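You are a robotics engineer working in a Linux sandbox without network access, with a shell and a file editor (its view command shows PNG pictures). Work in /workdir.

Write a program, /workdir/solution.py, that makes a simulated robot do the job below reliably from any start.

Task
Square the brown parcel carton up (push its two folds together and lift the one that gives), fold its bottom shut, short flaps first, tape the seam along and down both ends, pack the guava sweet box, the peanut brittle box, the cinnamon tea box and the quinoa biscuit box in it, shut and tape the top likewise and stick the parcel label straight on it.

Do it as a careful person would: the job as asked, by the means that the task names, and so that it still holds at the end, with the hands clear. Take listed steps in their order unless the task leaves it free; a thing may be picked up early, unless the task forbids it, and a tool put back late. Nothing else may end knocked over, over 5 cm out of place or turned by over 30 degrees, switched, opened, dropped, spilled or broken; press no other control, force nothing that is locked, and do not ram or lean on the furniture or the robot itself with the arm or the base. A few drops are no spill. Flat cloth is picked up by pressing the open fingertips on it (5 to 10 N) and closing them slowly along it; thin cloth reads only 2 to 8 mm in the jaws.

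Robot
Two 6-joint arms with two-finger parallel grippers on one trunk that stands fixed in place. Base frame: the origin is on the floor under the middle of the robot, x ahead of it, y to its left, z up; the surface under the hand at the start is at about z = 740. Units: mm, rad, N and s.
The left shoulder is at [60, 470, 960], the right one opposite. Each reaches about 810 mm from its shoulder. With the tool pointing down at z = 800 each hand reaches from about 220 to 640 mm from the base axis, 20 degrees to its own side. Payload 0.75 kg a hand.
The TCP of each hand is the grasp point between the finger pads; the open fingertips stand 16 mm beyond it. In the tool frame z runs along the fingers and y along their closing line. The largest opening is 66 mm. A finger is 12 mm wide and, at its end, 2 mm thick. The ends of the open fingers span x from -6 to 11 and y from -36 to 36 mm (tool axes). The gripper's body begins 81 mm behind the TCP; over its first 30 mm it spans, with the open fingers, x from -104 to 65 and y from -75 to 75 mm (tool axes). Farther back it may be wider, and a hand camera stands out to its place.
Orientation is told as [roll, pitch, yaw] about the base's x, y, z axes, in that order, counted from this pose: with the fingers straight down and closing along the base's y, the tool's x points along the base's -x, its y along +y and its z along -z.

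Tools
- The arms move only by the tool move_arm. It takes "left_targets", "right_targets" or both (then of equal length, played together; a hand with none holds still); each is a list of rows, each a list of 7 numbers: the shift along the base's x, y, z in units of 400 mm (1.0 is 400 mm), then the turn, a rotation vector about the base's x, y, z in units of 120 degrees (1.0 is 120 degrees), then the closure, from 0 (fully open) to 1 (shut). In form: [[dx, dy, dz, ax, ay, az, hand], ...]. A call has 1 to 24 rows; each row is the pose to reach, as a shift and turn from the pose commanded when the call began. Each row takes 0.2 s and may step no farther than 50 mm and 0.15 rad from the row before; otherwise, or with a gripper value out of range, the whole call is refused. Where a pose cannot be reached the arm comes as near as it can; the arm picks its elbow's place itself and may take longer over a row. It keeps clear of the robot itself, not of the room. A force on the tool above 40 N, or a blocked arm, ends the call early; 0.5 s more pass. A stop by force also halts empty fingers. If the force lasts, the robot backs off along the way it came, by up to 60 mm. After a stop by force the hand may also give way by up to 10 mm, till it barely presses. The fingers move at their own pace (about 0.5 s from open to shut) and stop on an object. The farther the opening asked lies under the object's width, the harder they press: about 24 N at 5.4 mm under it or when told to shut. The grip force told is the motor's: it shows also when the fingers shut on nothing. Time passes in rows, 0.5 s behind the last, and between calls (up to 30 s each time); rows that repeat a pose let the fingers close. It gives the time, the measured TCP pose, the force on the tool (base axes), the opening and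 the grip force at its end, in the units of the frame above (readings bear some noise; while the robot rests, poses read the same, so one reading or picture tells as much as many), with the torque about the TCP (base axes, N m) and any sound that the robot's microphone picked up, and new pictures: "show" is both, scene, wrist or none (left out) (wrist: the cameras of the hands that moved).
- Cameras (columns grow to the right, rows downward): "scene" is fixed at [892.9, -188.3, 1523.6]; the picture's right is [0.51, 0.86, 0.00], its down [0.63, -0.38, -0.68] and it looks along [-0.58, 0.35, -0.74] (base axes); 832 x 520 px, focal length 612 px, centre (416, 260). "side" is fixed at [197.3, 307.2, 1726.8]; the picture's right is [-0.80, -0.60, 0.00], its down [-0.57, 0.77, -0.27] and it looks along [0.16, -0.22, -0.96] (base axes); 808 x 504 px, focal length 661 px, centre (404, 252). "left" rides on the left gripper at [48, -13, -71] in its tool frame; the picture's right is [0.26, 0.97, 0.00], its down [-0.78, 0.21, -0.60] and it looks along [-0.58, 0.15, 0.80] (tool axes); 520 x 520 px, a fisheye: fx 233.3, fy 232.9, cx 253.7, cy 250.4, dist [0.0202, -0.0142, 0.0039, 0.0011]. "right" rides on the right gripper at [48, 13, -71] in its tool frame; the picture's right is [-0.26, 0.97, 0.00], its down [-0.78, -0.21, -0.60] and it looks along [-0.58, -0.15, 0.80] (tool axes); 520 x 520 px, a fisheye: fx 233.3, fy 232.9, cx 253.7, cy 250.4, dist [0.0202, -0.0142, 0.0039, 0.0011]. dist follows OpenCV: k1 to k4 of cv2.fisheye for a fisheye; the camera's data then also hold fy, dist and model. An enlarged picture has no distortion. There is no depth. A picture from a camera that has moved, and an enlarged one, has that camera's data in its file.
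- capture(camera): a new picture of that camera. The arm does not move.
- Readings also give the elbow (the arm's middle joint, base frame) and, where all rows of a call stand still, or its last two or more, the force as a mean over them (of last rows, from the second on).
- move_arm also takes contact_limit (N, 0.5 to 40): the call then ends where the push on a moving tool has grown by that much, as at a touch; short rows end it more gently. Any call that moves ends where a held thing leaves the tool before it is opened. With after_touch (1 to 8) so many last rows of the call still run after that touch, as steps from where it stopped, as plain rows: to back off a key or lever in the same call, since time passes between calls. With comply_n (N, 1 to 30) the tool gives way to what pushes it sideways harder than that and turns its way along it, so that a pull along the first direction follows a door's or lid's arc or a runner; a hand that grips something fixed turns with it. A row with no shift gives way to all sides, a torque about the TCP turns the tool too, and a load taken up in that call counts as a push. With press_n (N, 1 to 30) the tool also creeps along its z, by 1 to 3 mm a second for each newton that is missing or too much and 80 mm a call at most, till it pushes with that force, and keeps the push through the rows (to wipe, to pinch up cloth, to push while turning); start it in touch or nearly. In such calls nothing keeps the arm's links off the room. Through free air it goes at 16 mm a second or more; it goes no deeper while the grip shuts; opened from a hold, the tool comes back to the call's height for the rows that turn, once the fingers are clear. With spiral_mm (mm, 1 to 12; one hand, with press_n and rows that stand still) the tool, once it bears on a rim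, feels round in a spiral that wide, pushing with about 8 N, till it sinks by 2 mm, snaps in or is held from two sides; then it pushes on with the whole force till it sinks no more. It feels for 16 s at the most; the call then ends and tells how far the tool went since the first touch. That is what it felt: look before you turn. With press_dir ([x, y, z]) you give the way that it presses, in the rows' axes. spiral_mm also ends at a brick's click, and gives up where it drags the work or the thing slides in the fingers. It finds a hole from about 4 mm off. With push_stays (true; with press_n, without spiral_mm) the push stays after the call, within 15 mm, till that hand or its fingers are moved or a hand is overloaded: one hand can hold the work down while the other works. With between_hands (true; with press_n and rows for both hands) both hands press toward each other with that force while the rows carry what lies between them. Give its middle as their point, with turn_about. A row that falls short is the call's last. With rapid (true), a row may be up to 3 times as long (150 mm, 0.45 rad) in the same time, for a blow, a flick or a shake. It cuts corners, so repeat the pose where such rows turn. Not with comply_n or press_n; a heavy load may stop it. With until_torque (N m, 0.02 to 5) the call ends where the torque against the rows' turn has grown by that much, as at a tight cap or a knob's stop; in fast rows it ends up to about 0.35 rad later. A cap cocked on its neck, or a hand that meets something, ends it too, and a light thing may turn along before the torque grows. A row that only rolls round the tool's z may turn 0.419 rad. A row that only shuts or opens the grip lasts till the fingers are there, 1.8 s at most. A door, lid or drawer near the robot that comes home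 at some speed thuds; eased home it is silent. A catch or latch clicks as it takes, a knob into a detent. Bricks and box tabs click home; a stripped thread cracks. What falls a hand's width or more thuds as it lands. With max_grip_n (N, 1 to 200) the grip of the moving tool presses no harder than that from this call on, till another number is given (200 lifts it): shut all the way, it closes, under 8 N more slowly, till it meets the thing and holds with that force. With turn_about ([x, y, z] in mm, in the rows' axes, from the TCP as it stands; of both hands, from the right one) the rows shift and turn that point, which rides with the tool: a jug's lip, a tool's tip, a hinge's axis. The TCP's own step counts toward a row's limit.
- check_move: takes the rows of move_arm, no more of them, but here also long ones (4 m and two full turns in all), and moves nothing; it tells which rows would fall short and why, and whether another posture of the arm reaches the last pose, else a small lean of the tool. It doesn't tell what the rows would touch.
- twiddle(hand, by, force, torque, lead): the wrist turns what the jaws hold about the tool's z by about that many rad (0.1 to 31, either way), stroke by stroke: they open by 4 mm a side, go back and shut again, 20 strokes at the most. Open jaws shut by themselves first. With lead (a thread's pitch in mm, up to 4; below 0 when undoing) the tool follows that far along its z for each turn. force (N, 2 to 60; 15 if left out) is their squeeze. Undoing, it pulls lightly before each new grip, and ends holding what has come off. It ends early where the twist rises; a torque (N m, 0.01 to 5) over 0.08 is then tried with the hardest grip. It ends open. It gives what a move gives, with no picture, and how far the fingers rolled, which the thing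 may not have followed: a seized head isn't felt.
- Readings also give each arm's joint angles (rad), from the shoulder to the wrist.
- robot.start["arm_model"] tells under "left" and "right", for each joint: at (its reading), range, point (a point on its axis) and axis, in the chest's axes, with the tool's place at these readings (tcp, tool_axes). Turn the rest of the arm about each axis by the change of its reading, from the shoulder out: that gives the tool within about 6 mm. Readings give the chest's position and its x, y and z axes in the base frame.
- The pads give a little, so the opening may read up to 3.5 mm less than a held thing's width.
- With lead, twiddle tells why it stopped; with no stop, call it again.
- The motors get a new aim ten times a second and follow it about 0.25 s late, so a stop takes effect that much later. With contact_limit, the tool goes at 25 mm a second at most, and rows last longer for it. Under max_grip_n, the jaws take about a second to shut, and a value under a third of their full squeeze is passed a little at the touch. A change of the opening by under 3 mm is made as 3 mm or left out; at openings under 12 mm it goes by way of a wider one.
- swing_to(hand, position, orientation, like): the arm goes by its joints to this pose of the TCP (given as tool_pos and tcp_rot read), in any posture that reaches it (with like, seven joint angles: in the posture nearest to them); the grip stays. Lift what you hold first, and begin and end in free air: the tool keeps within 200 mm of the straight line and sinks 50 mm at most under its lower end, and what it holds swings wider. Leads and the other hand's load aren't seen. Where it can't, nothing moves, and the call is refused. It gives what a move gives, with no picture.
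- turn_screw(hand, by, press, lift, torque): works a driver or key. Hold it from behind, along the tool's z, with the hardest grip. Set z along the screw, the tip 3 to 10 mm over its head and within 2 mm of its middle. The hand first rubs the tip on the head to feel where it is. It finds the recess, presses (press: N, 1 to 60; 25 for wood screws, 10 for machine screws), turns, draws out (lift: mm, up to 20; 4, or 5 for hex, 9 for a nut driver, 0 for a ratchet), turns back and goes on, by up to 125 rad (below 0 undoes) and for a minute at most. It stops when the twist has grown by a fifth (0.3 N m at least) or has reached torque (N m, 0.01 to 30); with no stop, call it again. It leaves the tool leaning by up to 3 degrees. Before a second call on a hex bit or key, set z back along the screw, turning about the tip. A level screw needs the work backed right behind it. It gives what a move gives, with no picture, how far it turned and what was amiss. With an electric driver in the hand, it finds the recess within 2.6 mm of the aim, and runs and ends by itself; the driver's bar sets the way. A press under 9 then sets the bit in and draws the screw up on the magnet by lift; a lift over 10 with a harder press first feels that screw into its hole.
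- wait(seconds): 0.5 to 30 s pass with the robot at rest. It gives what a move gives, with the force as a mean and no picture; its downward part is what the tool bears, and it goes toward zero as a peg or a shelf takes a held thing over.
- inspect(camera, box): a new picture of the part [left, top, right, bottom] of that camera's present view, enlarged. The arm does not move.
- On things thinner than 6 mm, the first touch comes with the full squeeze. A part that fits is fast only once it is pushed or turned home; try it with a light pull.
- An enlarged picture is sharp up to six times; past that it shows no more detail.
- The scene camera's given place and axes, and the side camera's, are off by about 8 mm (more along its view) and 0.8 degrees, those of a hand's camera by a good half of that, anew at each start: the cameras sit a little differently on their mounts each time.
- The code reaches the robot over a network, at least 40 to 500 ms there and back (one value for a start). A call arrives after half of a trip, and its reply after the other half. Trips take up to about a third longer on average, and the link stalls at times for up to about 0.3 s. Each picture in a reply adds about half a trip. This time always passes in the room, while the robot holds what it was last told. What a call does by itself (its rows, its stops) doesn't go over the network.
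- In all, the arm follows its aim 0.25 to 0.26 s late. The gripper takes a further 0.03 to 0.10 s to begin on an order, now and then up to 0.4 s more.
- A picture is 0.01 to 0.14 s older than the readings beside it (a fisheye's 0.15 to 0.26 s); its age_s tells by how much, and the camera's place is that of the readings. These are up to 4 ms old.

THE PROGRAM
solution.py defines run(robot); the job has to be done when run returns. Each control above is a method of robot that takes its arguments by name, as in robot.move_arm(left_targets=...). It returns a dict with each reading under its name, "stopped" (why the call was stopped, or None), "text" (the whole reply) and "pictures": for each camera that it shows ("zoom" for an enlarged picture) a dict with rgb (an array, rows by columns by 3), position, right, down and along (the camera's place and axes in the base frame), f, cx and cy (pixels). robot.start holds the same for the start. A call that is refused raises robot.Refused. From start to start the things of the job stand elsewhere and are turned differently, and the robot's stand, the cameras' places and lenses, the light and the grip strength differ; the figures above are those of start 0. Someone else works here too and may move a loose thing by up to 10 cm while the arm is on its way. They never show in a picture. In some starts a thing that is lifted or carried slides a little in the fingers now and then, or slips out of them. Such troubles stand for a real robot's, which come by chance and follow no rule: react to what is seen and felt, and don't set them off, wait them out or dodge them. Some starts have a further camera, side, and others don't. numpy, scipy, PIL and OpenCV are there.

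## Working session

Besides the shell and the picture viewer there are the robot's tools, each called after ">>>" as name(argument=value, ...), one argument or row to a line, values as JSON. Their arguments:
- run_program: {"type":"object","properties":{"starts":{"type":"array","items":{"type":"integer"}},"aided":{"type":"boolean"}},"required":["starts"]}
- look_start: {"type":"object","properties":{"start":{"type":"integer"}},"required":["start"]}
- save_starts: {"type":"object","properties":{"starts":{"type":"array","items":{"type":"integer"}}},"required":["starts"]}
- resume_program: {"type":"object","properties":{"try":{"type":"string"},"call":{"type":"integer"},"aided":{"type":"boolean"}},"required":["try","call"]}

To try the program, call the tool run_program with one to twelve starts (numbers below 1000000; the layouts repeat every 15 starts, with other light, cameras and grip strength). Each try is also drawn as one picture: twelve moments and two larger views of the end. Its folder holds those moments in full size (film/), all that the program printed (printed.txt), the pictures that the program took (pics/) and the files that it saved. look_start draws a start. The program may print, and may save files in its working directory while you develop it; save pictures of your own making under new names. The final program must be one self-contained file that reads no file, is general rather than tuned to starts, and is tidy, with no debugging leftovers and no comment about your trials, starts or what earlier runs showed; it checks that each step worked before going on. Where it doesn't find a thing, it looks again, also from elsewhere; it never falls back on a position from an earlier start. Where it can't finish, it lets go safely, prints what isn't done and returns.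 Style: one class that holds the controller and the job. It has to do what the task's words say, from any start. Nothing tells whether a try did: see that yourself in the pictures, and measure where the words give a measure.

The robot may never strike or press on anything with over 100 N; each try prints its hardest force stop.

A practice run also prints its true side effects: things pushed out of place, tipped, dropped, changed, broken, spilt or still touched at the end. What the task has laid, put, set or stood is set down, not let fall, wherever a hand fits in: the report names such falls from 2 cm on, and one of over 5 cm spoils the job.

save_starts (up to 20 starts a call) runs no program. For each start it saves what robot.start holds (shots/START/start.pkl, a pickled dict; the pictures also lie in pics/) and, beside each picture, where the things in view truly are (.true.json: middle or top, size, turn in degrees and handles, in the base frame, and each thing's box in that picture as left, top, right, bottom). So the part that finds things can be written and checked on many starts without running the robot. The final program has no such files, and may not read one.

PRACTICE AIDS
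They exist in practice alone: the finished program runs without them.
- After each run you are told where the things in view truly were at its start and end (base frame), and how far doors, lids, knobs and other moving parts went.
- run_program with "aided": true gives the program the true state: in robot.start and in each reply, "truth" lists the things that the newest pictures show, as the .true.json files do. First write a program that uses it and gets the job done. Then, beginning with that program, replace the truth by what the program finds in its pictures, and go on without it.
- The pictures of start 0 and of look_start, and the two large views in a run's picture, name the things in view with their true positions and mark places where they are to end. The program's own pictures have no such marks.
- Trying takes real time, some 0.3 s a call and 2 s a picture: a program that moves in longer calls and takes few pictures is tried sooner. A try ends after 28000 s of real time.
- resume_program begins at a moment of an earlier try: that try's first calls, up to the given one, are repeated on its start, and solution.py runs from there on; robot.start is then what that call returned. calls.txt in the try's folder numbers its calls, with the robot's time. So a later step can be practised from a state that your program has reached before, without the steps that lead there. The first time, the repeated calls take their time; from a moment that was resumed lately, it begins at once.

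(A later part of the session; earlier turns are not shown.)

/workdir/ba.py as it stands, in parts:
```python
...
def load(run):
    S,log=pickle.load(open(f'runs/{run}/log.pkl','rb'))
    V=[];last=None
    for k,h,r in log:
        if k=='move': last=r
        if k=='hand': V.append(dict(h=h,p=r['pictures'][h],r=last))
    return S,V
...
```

```bash
cd /workdir && cat src/10_control.py src/20_survey.py && cat dv.py && cat solution.py
```

```text
class ParcelPacker:
    def __init__(self, robot):
        self.robot = robot
        self.reading = robot.start
        self.zero = {h: np.zeros(6) for h in HANDS}
        self.mount = {h: np.zeros(6) for h in HANDS}
        self.grip = {h: OPEN for h in HANDS}
        self.push = {h: np.zeros(3) for h in HANDS}
        self.slack = {h: np.zeros(6) for h in HANDS}
        self.trim = {h: np.zeros(6) for h in HANDS}
        self.aim = {h: self.joints(h) for h in HANDS}
        self.command = {h: self.read_pose(h) for h in HANDS}
        self.synced = {h: False for h in HANDS}
        self.load = {h: np.zeros((0, 4)) for h in HANDS}
        self.things = {"table": level_box((800, 0, TABLE - 200), 0, (1200, 3000, 400)),
                       "stand": level_box((-30, 0, 733), 0, (420, 1200, 200)),
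                       "background": level_box((925, 250, 900), 0, (600, 500, 450))}

    # ------------------------------------------------------------------ readings

    def call(self, name, **arguments):
        reply = getattr(self.robot, name)(**arguments)
        if "left_tool_pos" in reply:
            self.reading = reply
        return reply

    def read_pose(self, hand):
        angles = self.reading[hand + "_tcp_rot"]
        return vec(*self.reading[hand + "_tool_pos"]), Rotation.from_euler("xyz", angles).as_matrix() @ DOWN

    def read_joints(self, hand):
        q = vec(*self.reading[hand + "_joint angles"])[[0, 1, 3, 4, 5, 6]]
        for _ in range(2):
            p, R = forward(hand, q)
            told_p, told_R = self.read_pose(hand)
            J = jacobian(hand, q) * vec(1, 1, 1, 200, 200, 200)[:, None]
            gap = np.r_[told_p - p, 200 * rotvec(told_R @ R.T)]
            q = q + np.linalg.solve(J.T @ J + 400 * np.eye(6), J.T @ gap)
        return q

    def joints(self, hand):
        return self.read_joints(hand) + self.zero[hand]

    def pose(self, hand):
        """Where the tool truly is."""
        return forward(hand, self.joints(hand))

    def aimed(self, hand):
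        """Where the tool was last sent."""
        return forward(hand, self.aim[hand])

    def force(self, hand):
        return vec(*self.reading[hand + "_wrist_force"])

    def width(self, hand):
        return self.reading[hand + "_grip_width"]

    # ------------------------------------------------------------------ motion

    def motor_aim(self, hand, q, slack, push):
        """The motor angles that bring the joints to q against sag, friction and a force on the tool."""
        points = arm_chain(hand, q)[0]
        reach = np.hypot(*(points[3] - points[0])[:2])
        friction = vec(0.002, 0.003 + 2.5e-5 * reach, 0.008, 0.003, 0.005, 0.003)
        sag = vec(0.0, friction[1], 0.009, 0.0, 0.0, 0.0)
        give = jacobian(hand, q)[:3].T @ push / STIFFNESS
        return q - self.zero[hand] - sag + friction * slack + give + self.trim[hand]

    def trace(self, hand, q, step, fractions):
        """The postures at some fractions of the way from q to a waypoint; None if one is out of reach."""
        p0, R0 = forward(hand, q)
        p1 = p0 if step.p is None else step.p
        R1 = R0 if step.R is None else step.R
        if step.joints is not None:
            goal = inverse(hand, p1, R1) if step.joints is True else step.joints
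            return [q + (goal - q) * f for f in fractions] if within_range(goal) else None
        spin, way = rotvec(R1 @ R0.T), []
        for f in fractions:
            q = inverse(hand, p0 + (p1 - p0) * f, from_rotvec(spin * f) @ R0, q)
            if not within_range(q):
                return None
            way.append(q)
        return way

    def plan(self, paths, pace, spin):
        """Cuts the waypoints of one or both hands into rows of (posture, grip, push)."""
        rows = {h: [(self.aim[h], self.grip[h], self.push[h])] for h in paths}
        for i in range(max(map(len, paths.values()))):
            steps = {h: path[i] if i < len(path) else Step() for h, path in paths.items()}
            count = 1
            for h, step in steps.items():
                q, _, push = rows[h][-1]
                way = self.trace(h, q, step, np.linspace(0, 1, 9))
                if way is None:
                    raise Trouble(f"the {h} hand cannot reach {np.round(step.p if step.p is not None else 0)}")
                for a, b in zip(way, way[1:]):
                    (pa, Ra), (pb, Rb) = forward(h, a), forward(h, b)
                    count = max(count, 8 * np.linalg.norm(pb - pa) / pace, 8 * np.abs(b - a).max() / 0.25,
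                                8 * np.linalg.norm(rotvec(Rb @ Ra.T)) / spin)
                if step.push is not None:
                    count = max(count, np.linalg.norm(step.push - push) / 4)
            fractions = np.linspace(0, 1, int(np.ceil(count - 1e-3)) + 1)[1:]
            for h, step in steps.items():
                q, grip, push = rows[h][-1]
                way = self.trace(h, q, step, fractions)
                if way is None:
                    raise Trouble(f"the {h} hand cannot follow its way")
                end = push if step.push is None else step.push
                rows[h] += [(q, grip if step.grip is None else step.grip, push + (end - push) * f)
                            for q, f in zip(way, fractions)]
        return {h: r[1:] for h, r in rows.items()}

    def move(self, left=None, right=None, pace=30.0, spin=0.11, dwell=0, **options):
        """Moves along waypoints at pace mm and spin rad a row. Tells whether the end was reached."""
        paths = {h: [p] if isinstance(p, Step) else list(p) for h, p in zip(HANDS, (left, right)) if p is not None}
        rows = self.plan(paths, pace, spin)
        rows = {h: r + r[-1:] * dwell for h, r in rows.items()}
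        total = len(next(iter(rows.values())))
        size = int(np.ceil(total / np.ceil(total / 22)))
        return all(self.play({h: r[i:i + size] for h, r in rows.items()}, options) for i in range(0, total, size))

    def play(self, rows, options):
        targets, ends = {}, {}
        for h, path in rows.items():
            (p0, R0), q0, slack = self.command[h], self.aim[h], self.slack[h]
            last_p, last_R = p0, R0
            targets[h + "_targets"] = []
            for q, grip, push in path:
                slack, q0 = np.clip(slack + (q - q0) / 0.003, -1, 1), q
                p, R = forward(h, self.motor_aim(h, q, slack, push))
                shift, spin = p - last_p, rotvec(R @ last_R.T)
                last_p = last_p + shift * min(1.0, 49 / (np.linalg.norm(shift) + 1e-9))
                last_R = from_rotvec(spin * min(1.0, 0.147 / (np.linalg.norm(spin) + 1e-9))) @ last_R
                targets[h + "_targets"].append(
                    [*map(float, (last_p - p0) / 400), *map(float, rotvec(last_R @ R0.T) / np.radians(120)), float(grip)])
            ends[h] = (last_p, last_R), slack
        reply = self.call("move_arm", **targets, **options)
        reached = not reply["stopped"] and "out of reach" not in reply["text"]
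        for h, path in rows.items():
            self.aim[h], self.grip[h], self.push[h] = path[-1]
            self.command[h], self.slack[h] = ends[h]
            if not reached:
                self.aim[h], self.push[h] = self.joints(h), np.zeros(3)
                self.command[h], self.synced[h] = self.read_pose(h), False
        return reached

    def sync(self, hand):
        """In free air: makes the robot's commanded pose known exactly."""
        if self.synced[hand]:
            return
        q = self.motor_aim(hand, self.aim[hand], self.slack[hand], np.zeros(3))
        p, R = forward(hand, q)
        try:
            self.call("swing_to", hand=hand, position=p.tolist(), like=np.insert(q, 2, 0.0).tolist(),
                      orientation=Rotation.from_matrix(R @ DOWN).as_euler("xyz").tolist())
        except self.robot.Refused:
            return
        self.command[hand], self.synced[hand] = (p, R), True

    # ------------------------------------------------------------------ clearance

    def balls(self, hand, q, grip, fingers=True):
        """Balls (x, y, z, radius) that enclose an arm and what it holds."""
        points, _, p, R = arm_chain(hand, q)
        finger = FINGER_BALLS[0 if fingers else 2:] + vec(0, 33 * (1 - grip), 0, 0)
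        tool = np.vstack([finger, finger * vec(1, -1, 1, 1), HAND_BALLS, self.load[hand]])
        links = [[*(a + (b - a) * f), 34] for a, b in (points[1:3], points[2:4]) for f in (0.4, 0.6, 0.8, 1.0)]
        return np.vstack([np.c_[p + tool[:, :3] @ R.T, tool[:, 3]], links])

    def clearance(self, hand, q, grip=None, skip=(), fingers=True):
        """How near an arm in a posture comes to the other arm or a known thing, and to which."""
        mine = self.balls(hand, q, self.grip[hand] if grip is None else grip, fingers)
        gaps = {name: (box_distance(box, mine[:, :3]) - mine[:, 3]).min()
                for name, box in self.things.items() if name not in skip}
        other = HANDS[hand == "left"]
        if other not in skip:
            its = self.balls(other, self.aim[other], self.grip[other])
            gaps[other] = (np.linalg.norm(mine[:, None, :3] - its[:, :3], axis=2) - mine[:, 3:] - its[:, 3]).min()
        return min((gap, name) for name, gap in gaps.items())

    def route(self, hand, step, skip=()):
        """Waypoints of a short way through free air to a pose."""
        start = self.aim[hand]
        goal = inverse(hand, step.p, step.R)
        if not within_range(goal):
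            raise Trouble(f"the {hand} hand cannot reach {np.round(step.p)}")
        grip = min(self.grip[hand], self.grip[hand] if step.grip is None else step.grip)

        def raised(q):
            p, R = forward(hand, q)
            inward = unit((shoulder(hand) - p) * vec(1, 1, 0))
            found = (inverse(hand, p + up * Z + back * inward, R, q)
                     for up, back in ((50, 0), (110, 0), (180, 0), (260, 0), (110, 70), (200, 120)))
            return [q] + [v for v in found if within_range(v)]

        known = {}

        def room(a, b):
            key = a.tobytes() + b.tobytes()
            if key not in known:
                count = 2 + int(np.abs(b - a).max() / 0.06)
                known[key] = min(self.clearance(hand, a + (b - a) * f, grip, skip)[0] for f in np.linspace(0, 1, count))
            return known[key]

        wanted = min(25.0, room(start, start) - 1, room(goal, goal) - 1)
        home = inverse(hand, vec(300, -400 * side_of(hand), 1150), DOWN)
        ways = [[start, a, *via, b, goal] for a in raised(start) for b in raised(goal) for via in ([], [home])]
        ways.sort(key=lambda way: sum(np.abs(b - a)[:5].max() for a, b in zip(way, way[1:])))
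        for way in ways:
            if all(room(a, b) >= (wanted if i in (0, len(way) - 2) or a is start or b is goal else 20)
                   for i, (a, b) in enumerate(zip(way, way[1:]))):
                return [Step(grip=step.grip, joints=b) for a, b in zip(way, way[1:]) if b is not a]
        raise Trouble(f"the {hand} hand finds no free way to {np.round(step.p)}")

    def travel(self, hand, step, skip=(), **options):
        """Goes through free air to a pose."""
        self.sync(hand)
        return self.move(**{hand: self.route(hand, step, skip)}, **options)

    # ------------------------------------------------------------------ cameras

    def look(self, hand):
        """A picture of a hand's camera, placed where that camera truly is."""
        picture = self.call("capture", camera=hand)["pictures"][hand]
        p, R = self.read_pose(hand)
        u, _, vt = np.linalg.svd(np.stack([picture[k] for k in ("right", "down", "along")], 1))
        view = dict(hand=hand, rgb=picture["rgb"], q=self.read_joints(hand),
                    on_tool=(R.T @ (picture["position"] - p), R.T @ u @ vt),
                    focal=vec(picture["f"], picture["fy"]), centre=vec(picture["cx"], picture["cy"]) - 0.5,
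                    dist=list(picture["dist"]))
        return self.place(view)

    def place(self, view):
        p, R = forward(view["hand"], view["q"] + self.zero[view["hand"]])
        mount = self.mount[view["hand"]]
        view["tool"] = p, R
        view["p"] = p + R @ (view["on_tool"][0] + mount[:3])
        view["R"] = R @ from_rotvec(mount[3:]) @ view["on_tool"][1]
        return view

    def calibrate(self, views):
        """Fits the joints' zero points and the cameras' mounts to the features that the views share."""
        sift, found = cv2.SIFT_create(1800, contrastThreshold=0.02), []
        for view in views:
            grey = cv2.resize(cv2.cvtColor(view["rgb"], cv2.COLOR_RGB2GRAY), None, fx=2, fy=2,
                              interpolation=cv2.INTER_CUBIC)
            keys, marks = sift.detectAndCompute(grey, None)
            pixels = (np.array([k.pt for k in keys]) - 0.75) / 2
            found.append((pixels, camera_rays(view, pixels), np.sqrt(marks / marks.sum(1, keepdims=True))))
        first, second, rays_a, rays_b = [], [], [], []
        for i, (pixels, rays, marks) in enumerate(found):
            for j, (pixels_j, rays_j, marks_j) in enumerate(found[:i]):
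                if np.linalg.norm(views[i]["p"] - views[j]["p"]) < 25:
                    continue
                likeness = marks @ marks_j.T
                best = likeness.argmax(1)
                gaps = np.sqrt(np.maximum(2 - 2 * np.partition(likeness, -2, axis=1)[:, -2:], 1e-6))
                good = np.flatnonzero((gaps[:, 1] < 0.75 * gaps[:, 0])
                                      & (likeness.argmax(0)[best] == np.arange(len(best)))
                                      & (np.linalg.norm(pixels - pixels_j[best], axis=1) > 4))
                first += [i] * len(good)
                second += [j] * len(good)
                rays_a.append(rays[good])
                rays_b.append(rays_j[best[good]])
        rays_a, rays_b, first, second = np.vstack(rays_a), np.vstack(rays_b), np.array(first), np.array(second)
        spread = np.tile(np.r_[np.radians([0.4, 0.4, 0.4, 2, 2, 2]), 3, 3, 3, np.radians([0.4, 0.4, 0.4])], 2)

        def misfit(x):
            for h, part in zip(HANDS, (x * spread).reshape(2, 12)):
                self.zero[h], self.mount[h] = part[:6], part[6:]
            places, axes = (np.array([self.place(v)[k] for v in views]) for k in "pR")
            a = np.einsum("nij,nj->ni", axes[first], rays_a)
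            b = np.einsum("nij,nj->ni", axes[second], rays_b)
            base = unit(places[second] - places[first])
            na, nb = np.cross(base, a), np.cross(base, b)
            return (na * b).sum(1) / np.sqrt((na ** 2).sum(1) + (nb ** 2).sum(1) + 1e-4)

        x = np.zeros(24)
        for scale in (0.06, 0.04, 0.03, 0.02, 0.015, 0.01, 0.007, 0.005, 0.003, 0.002, 0.002, 0.002, 0.002):
            r = misfit(x)
            J = np.stack([(misfit(x + 1e-3 * e) - r) / 1e-3 for e in np.eye(24)], 1)
            weight = 0.3 / (1 + (r / scale) ** 2) ** 2 / scale ** 2
            x = x - np.linalg.solve(J.T @ (J * weight[:, None]) + np.eye(24), J.T @ (weight * r) + x)
        return int((np.abs(misfit(x)) < 0.003).sum())

    # ------------------------------------------------------------------ survey

    def tour(self):
        """Looks at the table with both hands from many sides and calibrates on those pictures."""
        self.move(*(Step(vec(330, -300 * side_of(h), 1040), DOWN, joints=True) for h in HANDS))
        for h in HANDS:
            self.sync(h)
        # x, y, z, lean (degrees), the way it leans, and the hand's turn about the upright
        stations = {
            "left": [(330, 330, 1060, 0, 0, 0), (400, 600, 930, 0, 0, 0), (330, 560, 960, 35, -70, -40),
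                     (420, 430, 930, 25, 180, -100), (470, 280, 900, 20, -60, -130), (400, 150, 920, 40, -70, -60),
                     (480, 200, 900, 30, 0, 10), (440, 380, 920, 25, 80, 80), (340, 250, 1000, 10, 180, 30)],
            "right": [(330, -260, 1040, 0, 0, 0), (350, -130, 920, 0, 0, 0), (440, -100, 930, 35, 40, 60),
                      (480, -200, 900, 20, 100, 130), (400, -280, 900, 30, 90, 90), (330, -330, 930, 20, 180, 30),
                      (450, -260, 900, 25, -40, -50), (400, -180, 900, 15, 180, -20), (330, -200, 1000, 15, 60, 40)]}
        views = []
        for pair in zip(*stations.values()):
            self.move(*(Step(vec(x, y, z), turn(np.cross(heading(way), Z), lean) @ turn(Z, spin) @ DOWN, joints=True)
                        for x, y, z, lean, way, spin in pair), dwell=2)
            views += [self.look(h) for h in HANDS]
        matches = self.calibrate(views)
        for h in HANDS:
            self.aim[h] = self.aim[h] + self.zero[h]
        return views, matches

import sys,time,pickle,os,glob,copy
sys.path.insert(0,'/workdir')
from job import *
from PIL import Image
np.set_printoptions(precision=1,suppress=True,linewidth=220)
SKIP=('robot','t0','log','T','reading','ncall','verbose')
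def start_key(s): return tuple(np.round(s['pictures']['scene']['position']).astype(int))
class D(ParcelPacker):
    """dev wrapper: logging, checkpoints, truth"""
    def __init__(s,robot,ck=None):
        s.log=[]; s.t0=time.time(); s.T={}; s.ncall=0; s.verbose=True
        if ck is None:
            super().__init__(robot); s.cams={c:{k:v for k,v in p.items() if k!='rgb'}|{'shape':p['rgb'].shape} for c,p in robot.start['pictures'].items() if c in('scene','side')}; s.key=start_key(robot.start)
        else:
            st=pickle.load(open(f'/workdir/runs/{ck}.ck','rb')); s.robot=robot
            s.__dict__.update(st)
            if 'left_tool_pos' in robot.start: s.reading=robot.start
        s.note(robot.start)
    def note(s,r):
        for t in r.get('truth') or []: s.T[t['name'].replace('brown parcel carton','c').strip()]=t
    def call(s,name,**a):
        r=super().call(name,**a); s.ncall+=1; s.note(r)
        if r.get('stopped') or 'out of reach' in r.get('text',''):
            print('  !!',s.ncall,[l[:170] for l in r['text'].split('\n') if 'stopped' in l or 'reach' in l])
        for l in r.get('text','').split('\n'):
            if 'sound' in l or 'hear' in l: print('  sound',s.ncall,l)
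        return r
    def play(s,rows,options):
        ok=super().play(rows,options)
        s.log.append(dict(n=s.ncall,ok=ok,hands=list(rows),reading={k:v for k,v in s.reading.items() if k not in('pictures','text','truth')},
            **{k:copy.deepcopy(getattr(s,k)) for k in('aim','command','slack','push','synced','zero')}))
        return ok
    def ck(s,name):
        pickle.dump({k:v for k,v in s.__dict__.items() if k not in('robot','t0','log','verbose')}|{'reading':{k:v for k,v in s.reading.items() if k!='pictures'}},open(f'{name}.ck','wb'))
        pickle.dump(s.log,open('moves.pkl','wb'))
        print('CK',name,'call',s.ncall)
    def cached(s):
        """calibration of this start from an earlier tour"""
        s.zero,s.mount=pickle.load(open('/workdir/cal.pkl','rb'))[s.key]
        for h in HANDS: s.aim[h]=s.joints(h); s.sync(h)
    def rep(s,tag,hs=HANDS):
        o=f"{tag} #{s.ncall} t={s.reading['clock']:.0f}/{time.time()-s.t0:.0f}"
        for h in hs:
            p,R=s.pose(h); c,Rc=s.aimed(h)
            o+=f" |{h[0]} {p} e={p-c} er={np.degrees(rotvec(R@Rc.T))} F={s.force(h)} w={s.width(h)}"
        print(o)
    def see(s,name,P=None,size=280,cams=('scene','side')):
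        for c in cams:
            if c in HANDS or P is None: p=s.call('capture',camera=c)['pictures'][c]
            else:
                p=s.cams[c]; d=np.asarray(P,float)-p['position']; z=d@p['along']; u=(p['cx']+p['f']*(d@p['right'])/z,p['cy']+p['f']*(d@p['down'])/z); h=size*p['f']/z; hh,ww=p['shape'][:2]
                p=s.call('inspect',camera=c,box=[int(max(0,u[0]-h)),int(max(0,u[1]-h*.62)),int(min(ww,u[0]+h)),int(min(hh,u[1]+h*.62))])['pictures']['zoom']
            Image.fromarray(p['rgb']).save(f'{name}_{c}.png')
        s.ang(name)
    def ang(s,tag):
        g=lambda k:('%.0f'%s.T[k]['now'] if k in s.T else '?')
        c=s.T.get('c',{}); i=s.T.get('c inside',{})
        if s.T: print(f"{tag}: wall {g('c left wall')}/{g('c right wall')}",*[e+' '+','.join(w[0].upper()+g(f'c {w} {e} flap') for w in('left','right','front','back')) for e in('bottom','top')],'c',c.get('centre'),c.get('yaw'),c.get('tilt'),'in',i.get('top'),i.get('yaw'))
TIP=vec(3,0,16)
def at(p,R,point=TIP,**k): return Step(np.asarray(p,float)-R@point,R,**k)
def tipof(d,h,point=TIP):
    p,R=d.pose(h); return p+R@point
def zoomh(d,name,h,P,half=70):
    p,R=d.pose(h); 
    if not hasattr(d,'proto'): d.proto={}
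    if h not in d.proto: d.proto[h]=d.look(h)
    w=d.place(dict(d.proto[h],q=d.read_joints(h))); u=project(w,P)
    a=np.clip(u-half,0,520-2*half).astype(int)
    p=d.call('inspect',camera=h,box=[int(a[0]),int(a[1]),int(a[0]+2*half),int(a[1]+2*half)])['pictures']['zoom']
    Image.fromarray(p['rgb']).save(f'{name}.png')
def gun_in_tool(d):
    """gun axes and origin in the left tool's frame, from the truth (assumes no roll about the handle)"""
    g=d.T['red tape gun']; p,R=d.pose('left'); c=R.T@(g['centre']-p); k=unit(c-R.T@(g['handles'][0]-p))
    w=unit(np.cross(k,Y)); w=w*-np.sign(w[2] if abs(w[2])>.2 else -w[0]*d.gsign); s=np.cross(w,k); a=np.arctan2(13,94)
    u=k*np.cos(a)-s*np.sin(a); return c,np.stack([u,np.cross(w,u),w],1)
def truth_frame(d,cams=('scene','side')):
    """carton frame from fresh truth: O, axes [a (right->left wall), b (front->back), h (bottom->top)], wall angle"""
    old=d.T; d.T={}
    for c in cams:
        if c in d.cams or c in HANDS: d.call('capture',camera=c)
    T=d.T; d.T={**old,**T}
    th=next((T[k]['now'] if 'back' not in k else 180-T[k]['now'] for k in('c left wall','c right wall','c back wall') if k in T),90); t=np.radians(th)
    s=vec(-np.cos(t),np.sin(t),0); o=vec(np.sin(t),np.cos(t),0)
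    mid={'front':-75*s-2*Y,'back':75*s+2*Y,'left':110*X+2*o,'right':-110*X-2*o}; m=[];w=[]
    for k,p in mid.items():
        n='c' if k=='front' else f'c {k} wall'
        if n in T: m.append(p); w.append(T[n]['centre'])
        for e,sg in(('top',1),('bottom',-1)):
            n=f'c {k} {e} flap'
            if n in T: m.append(p+sg*Z*(50.5 if k in('front','back') else 47)); w.append(T[n]['pivot'])
    m=np.array(m); w=np.array(w,float); r,res=Rotation.align_vectors(w-w.mean(0),m-m.mean(0)); R=r.as_matrix()
    O=w.mean(0)-R@m.mean(0); print('   frame',O,'a %.1f'%bearing(R[:,0]),'h',R[:,2]*100,'wall',th,'n',len(m),'res %.1f'%res)
    return O,R,th
import sys; sys.path.insert(0,'/workdir')
from dv import *
def show(d,k,P):
    d.rep(k); d.see(k,P,230,cams=['scene'])
def run(robot):
    d=D(robot,ck='018_start11/end')
    d.move(Step(d.aimed('left')[0]+vec(0,30,120)),Step(d.aimed('right')[0]+vec(-40,-100,60)))
    O,F,th=truth_frame(d); a,b,h=F.T
    P=O+(75*np.sin(np.radians(th))+2)*b-75*np.cos(np.radians(th))*a-(126.5-45)*h
    z=turn(Z,20)@h
    R=min((tool_axes(z,y=s*b) for s in(1,-1)),key=lambda R:abs(inverse('left',P,R)[5]))
    print(inverse('left',P-16*z,R))
    d.move(at(P-70*z+110*Z,R,grip=0.4,joints=True),Step(vec(300,-150,1000),DOWN,joints=True))
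    d.move([at(P-70*z,R),at(P,R)],pace=15,dwell=2); d.move(Step(grip=1),dwell=4); show(d,'pinch',O)
    p0,R0=d.aimed('left')
    def carry(O2,F2):
        M=F2@F.T; return Step(O2+M@(p0-O),M@R0)
    G=np.stack([Y,X,Z*-1],1); G[:,1]=np.cross(G[:,2],G[:,0]); goal=vec(430,250,866.5)
    w=rotvec(G@F.T)
    d.move([carry(O+25*Z,F)]+[carry(O*(1-f)+goal*f+Z*(25+75*np.sin(np.pi*f)**.7),from_rotvec(w*f)@F) for f in(.15,.3,.5,.7,.85,1)],pace=20,dwell=3)
    show(d,'hang',goal); truth_frame(d)
    d.move(carry(goal-2*Z,G),pace=5,dwell=3); show(d,'set',goal)
    d.move(Step(grip=0.6),dwell=3); d.move(Step(d.aimed('left')[0]-70*d.aimed('left')[1][:,2])); 
    O,F,th=truth_frame(d); show(d,'free',goal); d.ck('stand')
    a=unit(F[:,0]*vec(1,1,0)); b=np.cross(a,Z)   # a: to the left, b: away from the robot
    for s in (1,-1):
        H=O*vec(1,1,0)+s*112*a+913.5*Z; inw=-s*a
        R=tool_axes(-Z,x=-b)
        def pt(phi,r,off=4): return H+(r*np.cos(np.radians(phi))+off*np.sin(np.radians(phi)))*Z+(r*np.sin(np.radians(phi))-off*np.cos(np.radians(phi)))*inw+10*b
        d.move([at(pt(0,110,25),R,grip=1),at(pt(0,68,14),R)],pace=25,dwell=1)
        d.move([at(pt(p,r),R) for p,r in((5,64),(20,58),(35,54),(50,50),(70,47),(90,45))],pace=6,dwell=1); show(d,f'f{s}_90',goal)
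        d.move([at(pt(p,r,2),R) for p,r in((105,45),(120,45),(135,45),(142,45))],pace=6,dwell=2); show(d,f'f{s}_135',goal)
        d.move([at(pt(90,45),R),at(pt(90,45)+90*Z,R)],pace=15,dwell=1); O,F,th=truth_frame(d); show(d,f'f{s}_free',goal)
        a=unit(F[:,0]*vec(1,1,0)); b=np.cross(a,Z)
    d.ck('short')
```

View /workdir/start0/pics/000_scene.png

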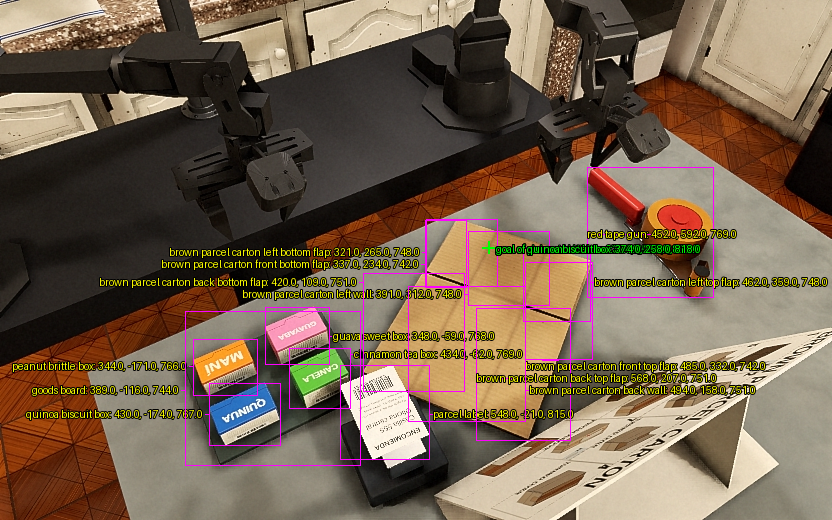

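```bash
cd /workdir && ls runs | tail -8; ls runs/018_start11 runs/020_start11; cat shots/11/*scene.true.json 2>/dev/null | head -c 6000; ls shots/11 shots/11/pics
```

```text
013_start11
014_start11
015_start11
016_start11
017_start11
018_start11
019_start11
020_start11
runs/018_start11:
back_scene.png
calls.txt
end.ck
film
film.png
moves.pkl
o100_scene.png
o120_scene.png
o140_scene.png
pics
printed.txt
rel_scene.png
solution.py

runs/020_start11:
calls.txt
film
film.png
pics
pinch_scene.png
printed.txt
solution.py
shots/11:
pics
start.pkl

shots/11/pics:
000_left.json
000_left.png
000_left.true.json
000_right.json
000_right.png
000_right.true.json
000_scene.json
000_scene.png
000_scene.true.json
000_side.json
000_side.png
000_side.true.json
```

```bash
cd /workdir && ls v | head -80; python3 -c "
import json
for t in json.load(open('shots/11/pics/000_scene.true.json')) if isinstance(json.load(open('shots/11/pics/000_scene.true.json')),list) else json.load(open('shots/11/pics/000_scene.true.json'))['things']:
    print({k:v for k,v in t.items() if k!='box'})
"
```

```text
a.png
b.png
m0.png
m1.png
m2.png
top.png
{'name': 'brown parcel carton', 'centre': [372.0, 294.0, 742.0], 'size': [220.0, 101.0, 4.0], 'yaw': -88.0, 'tilt': 0, 'foot_top_z': [740.0, 743.0]}
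{'name': 'guava sweet box', 'centre': [328.0, -54.0, 768.0], 'size': [80.0, 50.0, 38.0], 'yaw': -89.0, 'tilt': 0, 'foot_top_z': [749.0, 787.0]}
{'name': 'brown parcel carton inside', 'top': [328.0, 292.0, 818.0], 'size': [208.0, 138.0], 'yaw': -88.0}
{'name': 'peanut brittle box', 'centre': [331.0, -166.0, 766.0], 'size': [75.0, 45.0, 35.0], 'yaw': -89.0, 'tilt': 0, 'foot_top_z': [749.0, 784.0]}
{'name': 'cinnamon tea box', 'centre': [414.0, -52.0, 769.0], 'size': [70.0, 50.0, 40.0], 'yaw': -89.0, 'tilt': 0, 'foot_top_z': [749.0, 789.0]}
{'name': 'quinoa biscuit box', 'centre': [417.0, -164.0, 767.0], 'size': [80.0, 45.0, 36.0], 'yaw': -89.0, 'tilt': 0, 'foot_top_z': [749.0, 785.0]}
{'name': 'parcel label', 'centre': [533.0, -31.0, 815.0], 'size': [76.0, 114.0, 0.0], 'yaw': -110.0, 'tilt': 0, 'foot_top_z': [814.0, 816.0]}
{'name': 'brown parcel carton left top flap', 'centre': [456.0, 332.0, 748.0], 'handles': [[485.0, 333.0, 748.0]], 'moves': 'turns', 'axis': [-0.04, 1.0, -0.03], 'pivot': [418.0, 331.0, 748.0], 'now': 0.0, 'shut_open': [90.0, 0.0]}
{'name': 'brown parcel carton left wall', 'centre': [371.0, 329.0, 748.0], 'moves': 'turns', 'axis': [-1.0, -0.04, 0.0], 'pivot': [374.0, 254.0, 749.0], 'now': 2.0, 'shut_open': [90.0, 0.0]}
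{'name': 'brown parcel carton front top flap', 'centre': [461.0, 297.0, 742.0], 'handles': [[491.0, 298.0, 742.0]], 'moves': 'turns', 'axis': [0.04, -1.0, 0.0], 'pivot': [423.0, 296.0, 742.0], 'now': 0.0, 'shut_open': [90.0, 0.0]}
{'name': 'goods board', 'centre': [373.0, -109.0, 744.0], 'size': [220.0, 170.0, 9.0], 'yaw': -89.0, 'tilt': 0, 'foot_top_z': [740.0, 749.0]}
{'name': 'brown parcel carton left bottom flap', 'centre': [286.0, 326.0, 748.0], 'handles': [[257.0, 301.0, 749.0]], 'moves': 'turns', 'axis': [0.04, -1.0, 0.03], 'pivot': [324.0, 327.0, 748.0], 'now': 0.0, 'shut_open': [90.0, 0.0]}
{'name': 'brown parcel carton back bottom flap', 'centre': [289.0, 141.0, 751.0], 'handles': [[260.0, 104.0, 751.0]], 'moves': 'turns', 'axis': [0.04, -1.0, 0.0], 'pivot': [327.0, 142.0, 751.0], 'now': 0.0, 'shut_open': [90.0, 0.0]}
{'name': 'brown parcel carton front bottom flap', 'centre': [283.0, 291.0, 742.0], 'handles': [[252.0, 325.0, 742.0]], 'moves': 'turns', 'axis': [-0.04, 1.0, 0.0], 'pivot': [322.0, 292.0, 742.0], 'now': 0.0, 'shut_open': [90.0, 0.0]}
{'name': 'brown parcel carton back wall', 'centre': [378.0, 144.0, 751.0], 'moves': 'turns', 'axis': [-1.0, -0.04, 0.0], 'pivot': [381.0, 34.0, 749.0], 'now': 178.0, 'shut_open': [90.0, 0.0]}
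{'name': 'brown parcel carton back top flap', 'centre': [466.0, 147.0, 751.0], 'handles': [[496.0, 148.0, 751.0]], 'moves': 'turns', 'axis': [-0.04, 1.0, 0.0], 'pivot': [428.0, 146.0, 751.0], 'now': 0.0, 'shut_open': [90.0, 0.0]}
```

```bash
cd /workdir && cat lay.py t1.py rect.py mont.py; cat runs/018_start11/printed.txt | tail -20
```

```text
import json,glob,pickle
from job import *
np.set_printoptions(precision=1,suppress=True,linewidth=220)
GOODS=('guava sweet box','peanut brittle box','cinnamon tea box','quinoa biscuit box')
def truth(s):
    T={}
    for f in glob.glob(f'/workdir/shots/{s}/pics/*.true.json'):
        for t in json.load(open(f))['things']: T[t['name'].replace('brown parcel carton','c').strip()]=t
    return T
def flat(T):
    i=T['c inside']; e=heading(i['yaw']); c=vec(*i['top'])+44.5*np.cross(Z,e); c[2]=742
    return c-110*e,e
class Fake:
    def __init__(s,k): s.start=pickle.load(open(f'/workdir/shots/{k}/start.pkl','rb'))
def things(T):
    o={}
    for n in GOODS+('goods board','red tape gun','label feeder'):
        if n in T: o[n]=level_box(T[n]['centre'],T[n]['yaw'],T[n]['size'])
    L=T['parcel label']; o['label']=level_box((*L['centre'][:2],778),L['yaw'],(76,114,76))
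    o['label feeder']=level_box(vec(*L['centre'][:2],777)+25*heading(L['yaw']+90),L['yaw'],(110,118,75))
    return o
from lay import *
import glob
G={0:(452,592,-2),4:(501,618,3),6:(465,584,3),11:(458,601,-14)}
def best(d,hand,P,inward,leans,fs):
    n=np.cross(Z,inward)*side_of(hand); rad=unit((P-shoulder(hand))*vec(1,1,0)); b=(-99,)
    for lean in leans:
        for f in fs:
            w=turn(Z,f)@inward
            R=tool_axes(leaning(w,lean),x=n); st=reaching(P-10*inward,R); q=inverse(hand,st.p,R)
            if within_range(q,0.03) and q[2]>.45: b=max(b,(round(d.clearance(hand,q,1,skip=('table','left','right'))[0]),-abs(f),lean,f))
    return b
for s in range(15):
    T=truth(s); A,e=flat(T); d=ParcelPacker(Fake(s)); d.things.update(things(T)); del d.things['background']; n=np.cross(Z,e)
    gx,gy,gyaw=G.get(s,(470,590,0)); u=heading(gyaw); v=np.cross(Z,u); g=vec(gx,gy,769); d.things.pop('red tape gun',0)
    d.things['handle']=level_box(g-91*u-13*v,gyaw,(124,24,32)); d.things['roll']=level_box(g+30*u+14*v,gyaw,(108,108,56)); d.things['roller']=level_box(g+110*u-30*v,gyaw,(76,56,56))
    xmin=min((A+k*e+j*n)[0] for k in(0,370) for j in(-126,126)); res=[]
    for dx in range(-120,21,20):
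        for dy in range(-40,101,20):
            a=A+vec(dx,dy,1); C=a+370*e+8*Z
            if min((a+k*e+j*n)[0] for k in(0,220) for j in(-50,50))<xmin-5 or min((a+k*e+j*n)[0] for k in(0,370) for j in(-126,126))<195: continue
            out=np.array([a+k*e+j*n for k in np.linspace(0,370,12) for j in np.linspace(-126,126,9)])+3*Z
            gap=min(box_distance(b,out).min() for k,b in d.things.items() if k not in('table',))
            if gap<8: continue
            r=best(d,'right',C,-e,(20,25,30,35),(0,-15,-30,-45)); l=best(d,'left',a,e,(30,35,45),(0,20,40,-20))
            res.append((min(r[0],l[0],12)-np.hypot(dx,dy)/30,dx,dy,r,l))
    print(s,'xmin %d'%xmin,'yaw %d'%bearing(e),max(res))
from job import *
from PIL import Image, ImageDraw
def rect(view,O,u,v,ur,vr,s=3.0,grid=20):
    """picture of the plane through O spanned by u (right) and v (up)"""
    a=np.arange(ur[0],ur[1],1/s); b=np.arange(vr[1],vr[0],-1/s)
    P=O+a[None,:,None]*u+b[:,None,None]*v
    px=project(view,P).astype(np.float32)
    im=cv2.remap(view['rgb'],px[...,0],px[...,1],cv2.INTER_CUBIC)
    im=Image.fromarray(im); d=ImageDraw.Draw(im)
    if grid:
        for x in np.arange(np.ceil(ur[0]/grid)*grid,ur[1],grid):
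            for y in np.arange(np.ceil(vr[0]/grid)*grid,vr[1],grid):
                X_,Y_=(x-ur[0])*s,(vr[1]-y)*s; d.line([X_-2,Y_,X_+2,Y_],fill=(0,255,255)); d.line([X_,Y_-2,X_,Y_+2],fill=(0,255,255))
            d.text(((x-ur[0])*s-6,2),'%d'%x,fill=(0,255,255))
        for y in np.arange(np.ceil(vr[0]/grid)*grid,vr[1],grid): d.text((2,(vr[1]-y)*s-5),'%d'%y,fill=(0,255,255))
    return im
def pin(p):
    R=np.stack([p[k] for k in('right','down','along')],1)
    return dict(rgb=p['rgb'],p=np.array(p['position'],float),R=R,focal=vec(p['f'],p['f']),centre=vec(p['cx'],p['cy'])-.5,dist=None)
def stack(ims,out,cols=1):
    w=max(i.width for i in ims); h=max(i.height for i in ims); W=Image.new('RGB',(w*cols,h*((len(ims)+cols-1)//cols)))
    for k,i in enumerate(ims): W.paste(i,((k%cols)*w,(k//cols)*h))
    W.save(out)
import sys
from PIL import Image, ImageDraw
def mont(out, files, cols=2, w=None):
    ims=[Image.open(f).convert('RGB') for f in files]
    if w: ims=[i.resize((w,int(i.height*w/i.width)),Image.LANCZOS) for i in ims]
    cw=max(i.width for i in ims); ch=max(i.height for i in ims)
    rows=(len(ims)+cols-1)//cols
    W=Image.new('RGB',(cw*cols,ch*rows))
    d=ImageDraw.Draw(W)
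    for j,im in enumerate(ims):
        W.paste(im,((j%cols)*cw,(j//cols)*ch))
        d.text(((j%cols)*cw+3,(j//cols)*ch+3),files[j].split('/')[-1],fill=(255,255,0))
    W.save(out)
if __name__=='__main__':
    mont(sys.argv[1], sys.argv[4:], int(sys.argv[2]), int(sys.argv[3]) or None)
o100 #53 t=55/5 |l [375.  413.  793.5] e=[ 1.4 -3.4  1.4] er=[-0.3  0.1 -0.2] F=[ 2.4  3.6 -4.7] w=0.0 |r [386.5 170.8 900.9] e=[-1.6  2.1 -0. ] er=[ 0.1 -0.1  0.2] F=[-0.8 -4.8  5.6] w=0.0
   tips [-12.3 214.3  38.3] [ -2.   -2.1 150.4]
o100: wall 101/101 bottom L0,R-0,F0,B0 top L0,R-0,F0,B0 c [378.0, 293.0, 762.0] -86.0 11 in [334.0, 275.0, 838.0] -86.0
o120 #56 t=60/13 |l [373.4 385.5 865.9] e=[-2.  -5.3  1.4] er=[-0.6  0.4 -0.5] F=[ 0.8  1.5 -4.8] w=0.0 |r [380.2 174.2 900.3] e=[-7.9  5.5 -0.7] er=[0.3 0.  1.1] F=[-0.4 -2.5  3.2] w=0.0
   tips [-14.1 186.7 110.7] [ -8.5   1.3 149.8]
o120: wall 123/123 bottom L0,R-0,F0,B0 top L0,R-0,F0,B0 c [377.0, 279.0, 798.0] -85.0 31 in [336.0, 236.0, 864.0] -85.0
o140 #59 t=64/20 |l [382.  348.2 924.1] e=[3.2 6.3 0.4] er=[0.2 0.1 1.1] F=[-1.2  8.3 -3. ] w=0.0 |r [394.9 166.  898.5] e=[ 6.8 -2.7 -2.5] er=[ 0.1 -0.3 -0.1] F=[ 0.7 -7.   2.2] w=0.0
   tips [ -5.1 149.5 168.8] [  6.5  -6.8 147.9]
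o140: wall 135/135 bottom L0,R-0,F0,B0 top L0,R-0,F0,B0 c [385.0, 268.0, 826.0] -85.0 51 in [345.0, 205.0, 875.0] -85.0
back #65 t=75/35 |l [375.2 419.8 753.8] e=[1.8 0.2 0.1] er=[ 0.2 -0.2  0. ] F=[-5.6 -0.7  6.9] w=0.0 |r [379.5 174.4 900.8] e=[-8.6  5.7 -0.1] er=[0.4 0.3 1. ] F=[-0.4  0.6  4.4] w=0.0
   tips [-12.1 221.1  -1.6] [ -9.2   1.6 150.4]
back: wall 92/92 bottom L0,R-0,F0,B0 top L0,R-0,F0,B0 c [379.0, 296.0, 742.0] -86.0 0 in [335.0, 293.0, 818.0] -86.0
rel #67 t=77/38 |l [373.1 434.3 753.7] e=[ 1.1 -5.2  0. ] er=[-0.4 -0.  -1.1] F=[-3.4 -4.2  5.1] w=0.0 |r [388.3 138.7 893.8] e=[-1.9 -0.  -7.1] er=[-0.4  0.3  0.3] F=[ 6.1  7.2 -3.8] w=0.0
   tips [-14.4 235.6  -1.5] [ -0.3 -34.2 143.2]
rel: wall 84/84 bottom L0,R-0,F0,B0 top L0,R-0,F0,B0 c [379.0, 296.0, 742.0] -86.0 0 in [335.0, 293.0, 818.0] -86.0
CK end call 68
```

```bash
cd /workdir && cat runs/018_start11/solution.py; cat runs/013_start11/solution.py; cat runs/014_start11/solution.py; cat runs/015_start11/solution.py; cat runs/017_start11/solution.py
```

```text
import sys; sys.path.insert(0,'/workdir')
from dv import *
def run(robot):
    d=D(robot,ck='014_start11/t90')
    c=vec(*d.T['c']['centre']); e=heading(d.T['c']['yaw']); n=np.cross(Z,e)   # e: from A to C
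    A=c-110*e; B=c+110*e; A[2]=743; B[2]=744
    RL=d.aimed('left')[1]; RR=d.aimed('right')[1]; C=tipof(d,'right'); A0=tipof(d,'left')
    def show(k):
        d.rep(k); print('   tips',tipof(d,'left')-B,tipof(d,'right')-B); d.see(k,c+80*Z,250,cams=['scene'])
    def go(th,F):
        a=np.radians(th-90); P=B+turn(n,th-90)@(A0-B); u=unit(C-P)
        return d.move(at(P,RL,push=F*u),at(C,RR,push=-F*u),dwell=1,pace=8)
    for th in (90,100,110,120,130,140):
        go(th,6)
        if th in(100,120,140): show(f'o{th}')
    for th,F in ((130,5),(120,4),(110,3),(100,3),(90,2)): go(th,F)
    show('back')
    d.move(at(A0-20*e,RL,push=0*e),at(C+30*e,RR,push=0*e),pace=6,dwell=2); show('rel')
    d.ck('end')
import sys; sys.path.insert(0,'/workdir')
from dv import *
def run(robot):
    d=D(robot); d.cached()
    c=vec(*d.T['c']['centre']); e=heading(d.T['c']['yaw']); n=np.cross(Z,e)   # e: from A to C
    A=c-110*e; C=c+260*e; A[2]=743; C[2]=751
    RL=tool_axes(leaning(e,45),x=-n); RR=tool_axes(leaning(-e,28),x=-n)
    d.move(at(A-15*e+80*Z,RL,grip=1,joints=True),at(C+10*e+80*Z,RR,grip=1,joints=True))
    d.move(at(A-8*e+8*Z,RL),at(C+8*e+8*Z,RR),dwell=2)
    d.move(at(A-6*e,RL),at(C+6*e,RR),dwell=3,pace=5)
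    def show(k):
        d.rep(k); print('   tips',tipof(d,'left')-A,tipof(d,'right')-C)
        zoomh(d,k+'l','left',tipof(d,'left'),45); zoomh(d,k+'r','right',tipof(d,'right'),45); d.see(k,cams=['side'])
    show('a0')
    d.move(at(A-2*e,RL,push=3*e),at(C+2*e,RR,push=-3*e),dwell=3,pace=2); show('a1'); d.ck('touch')
    for i,(F,up) in enumerate([(6,2),(8,10),(12,10),(16,10),(20,10),(25,10),(30,10)]):
        u=unit(C+up*Z-A)
        ok=d.move(at(A-2*e,RL,push=F*u),at(C+2*e+up*Z,RR,push=-F*u),dwell=3,pace=3); show(f'b{i}')
        if not ok or d.T['c left wall']['now']>8: break
    d.ck('end')
import sys; sys.path.insert(0,'/workdir')
from dv import *
def run(robot):
    d=D(robot,ck='013_start11/end')
    for h in HANDS: d.push[h]=d.push[h]*0.6
    c=vec(*d.T['c']['centre']); e=heading(d.T['c']['yaw']); n=np.cross(Z,e)   # e: from A to C
    A=c-110*e; B=c+110*e; A[2]=743; B[2]=744
    RL=d.aimed('left')[1]
    def show(k):
        d.rep(k); print('   tips',tipof(d,'left')-A,tipof(d,'right')-B); d.see(k,c+50*Z,300,cams=['side'])
    for th,F in [(15,8),(25,6),(35,5),(45,4),(55,3),(65,3),(75,2),(85,2),(90,2),(97,2)]:
        C=B+150*(e*np.cos(np.radians(th))+Z*np.sin(np.radians(th)))+2*e+2*Z; u=unit(C-A)
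        RR=tool_axes(leaning(-e,28+th*0.42),x=-n)
        ok=d.move(Step(push=F*e),at(C,RR,push=-F*u),dwell=2,pace=8)
        if th in(25,45,65,90,97): show(f'c{th}')
        if th==90: d.ck('t90')
    d.move(Step(push=0*e),at(C+30*e,RR,push=0*e),dwell=2,pace=5); show('rel30')
    d.move(Step(push=0*e),at(C+60*e+40*Z,RR,push=0*e),dwell=2,pace=8); show('rel60')
    d.call('wait',seconds=10); show('wait')
    d.ck('end')
import sys; sys.path.insert(0,'/workdir')
from dv import *
def run(robot):
    d=D(robot); d.cached()
    d.move(Step(vec(330,570,960),DOWN,joints=True),Step(vec(330,-250,1000),DOWN,joints=True),dwell=1)
    d.look('left'); g=d.T['red tape gun']; print(g)
    u=heading(g['yaw']); v=np.cross(Z,u); O=vec(*g['centre'])
    R=tool_axes(-Z,x=u); P=O-50*u-13*v
    d.move(at(P+70*Z,R,grip=0.2,joints=True)); d.move(at(P-14*Z,R),pace=15,dwell=2); d.rep('at',['left'])
    d.call('wait',seconds=1); d.rep('at',['left'])
    d.move(Step(grip=1),dwell=4); d.rep('shut',['left']); print(d.reading['left_grasp_force'])
    def gun(k):
        d.see(k,d.pose('left')[0],250,cams=['side','left']); g=d.T['red tape gun']; p,R=d.pose('left')
        print('   gun',g['centre'],g['yaw'],g['tilt'],'in tool',R.T@(g['centre']-p),R.T@(g['handles'][0]-p)); d.rep(k,['left'])
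    gun('shut'); p,Rt=d.pose('left'); d.roller=Rt.T@(O+135*u-44.5*v-p); d.ck('shut')
    d.move(at(P+60*Z,R),pace=10,dwell=3); gun('lift')
    d.move(at(vec(420,450,980),R),pace=15,dwell=1)
    R2=tool_axes(X,x=-Z)
    d.move(Step(vec(400,250,1020),R2,joints=True),pace=15,spin=0.07,dwell=3); gun('up')
    d.ck('up')
import sys; sys.path.insert(0,'/workdir')
from dv import *
def run(robot):
    d=D(robot,ck='016_start11/end')
    c,G=gun_in_tool(d); roller=c+G@vec(135,-44.5,0); print(G*100,roller)
    def R_of(lean,m):
        u=-Z*np.cos(np.radians(lean))-m*np.sin(np.radians(lean)); w=np.cross(Z,m)
        return np.stack([u,np.cross(w,u),w],1)@G.T
    def gun(k):
        d.see(k,tipof(d,'left',roller),110,cams=['scene']); c2,G2=gun_in_tool(d); p,R=d.pose('left')
        print('   turned',np.degrees(rotvec(G.T@G2)),'roller',p+R@(c2+G2@vec(135,-44.5,0))); d.rep(k,['left'])
    for k,(p,m,lean,L) in enumerate([(vec(378,130,765),Y,45,60),(vec(378,230,765),Y,-30,60),(vec(370,329,763),X,45,60),(vec(370,329,763),X,0,60)]):
        R=R_of(lean,m)
        try:
            d.move(at(p+40*Z,R,roller,joints=True),pace=15,spin=0.07,dwell=1)
            d.move([at(p+8*Z,R,roller),at(p,R,roller,push=-3*Z)],pace=5,dwell=4); gun(f'{k}a')
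            d.move(at(p+L*m,R,roller),pace=6,dwell=2); gun(f'{k}b')
            d.move(at(p+L*m+40*Z,R,roller,push=0*Z),pace=8,dwell=1); gun(f'{k}c'); d.ck(f'k{k}')
        except Trouble as e: print(e)
```

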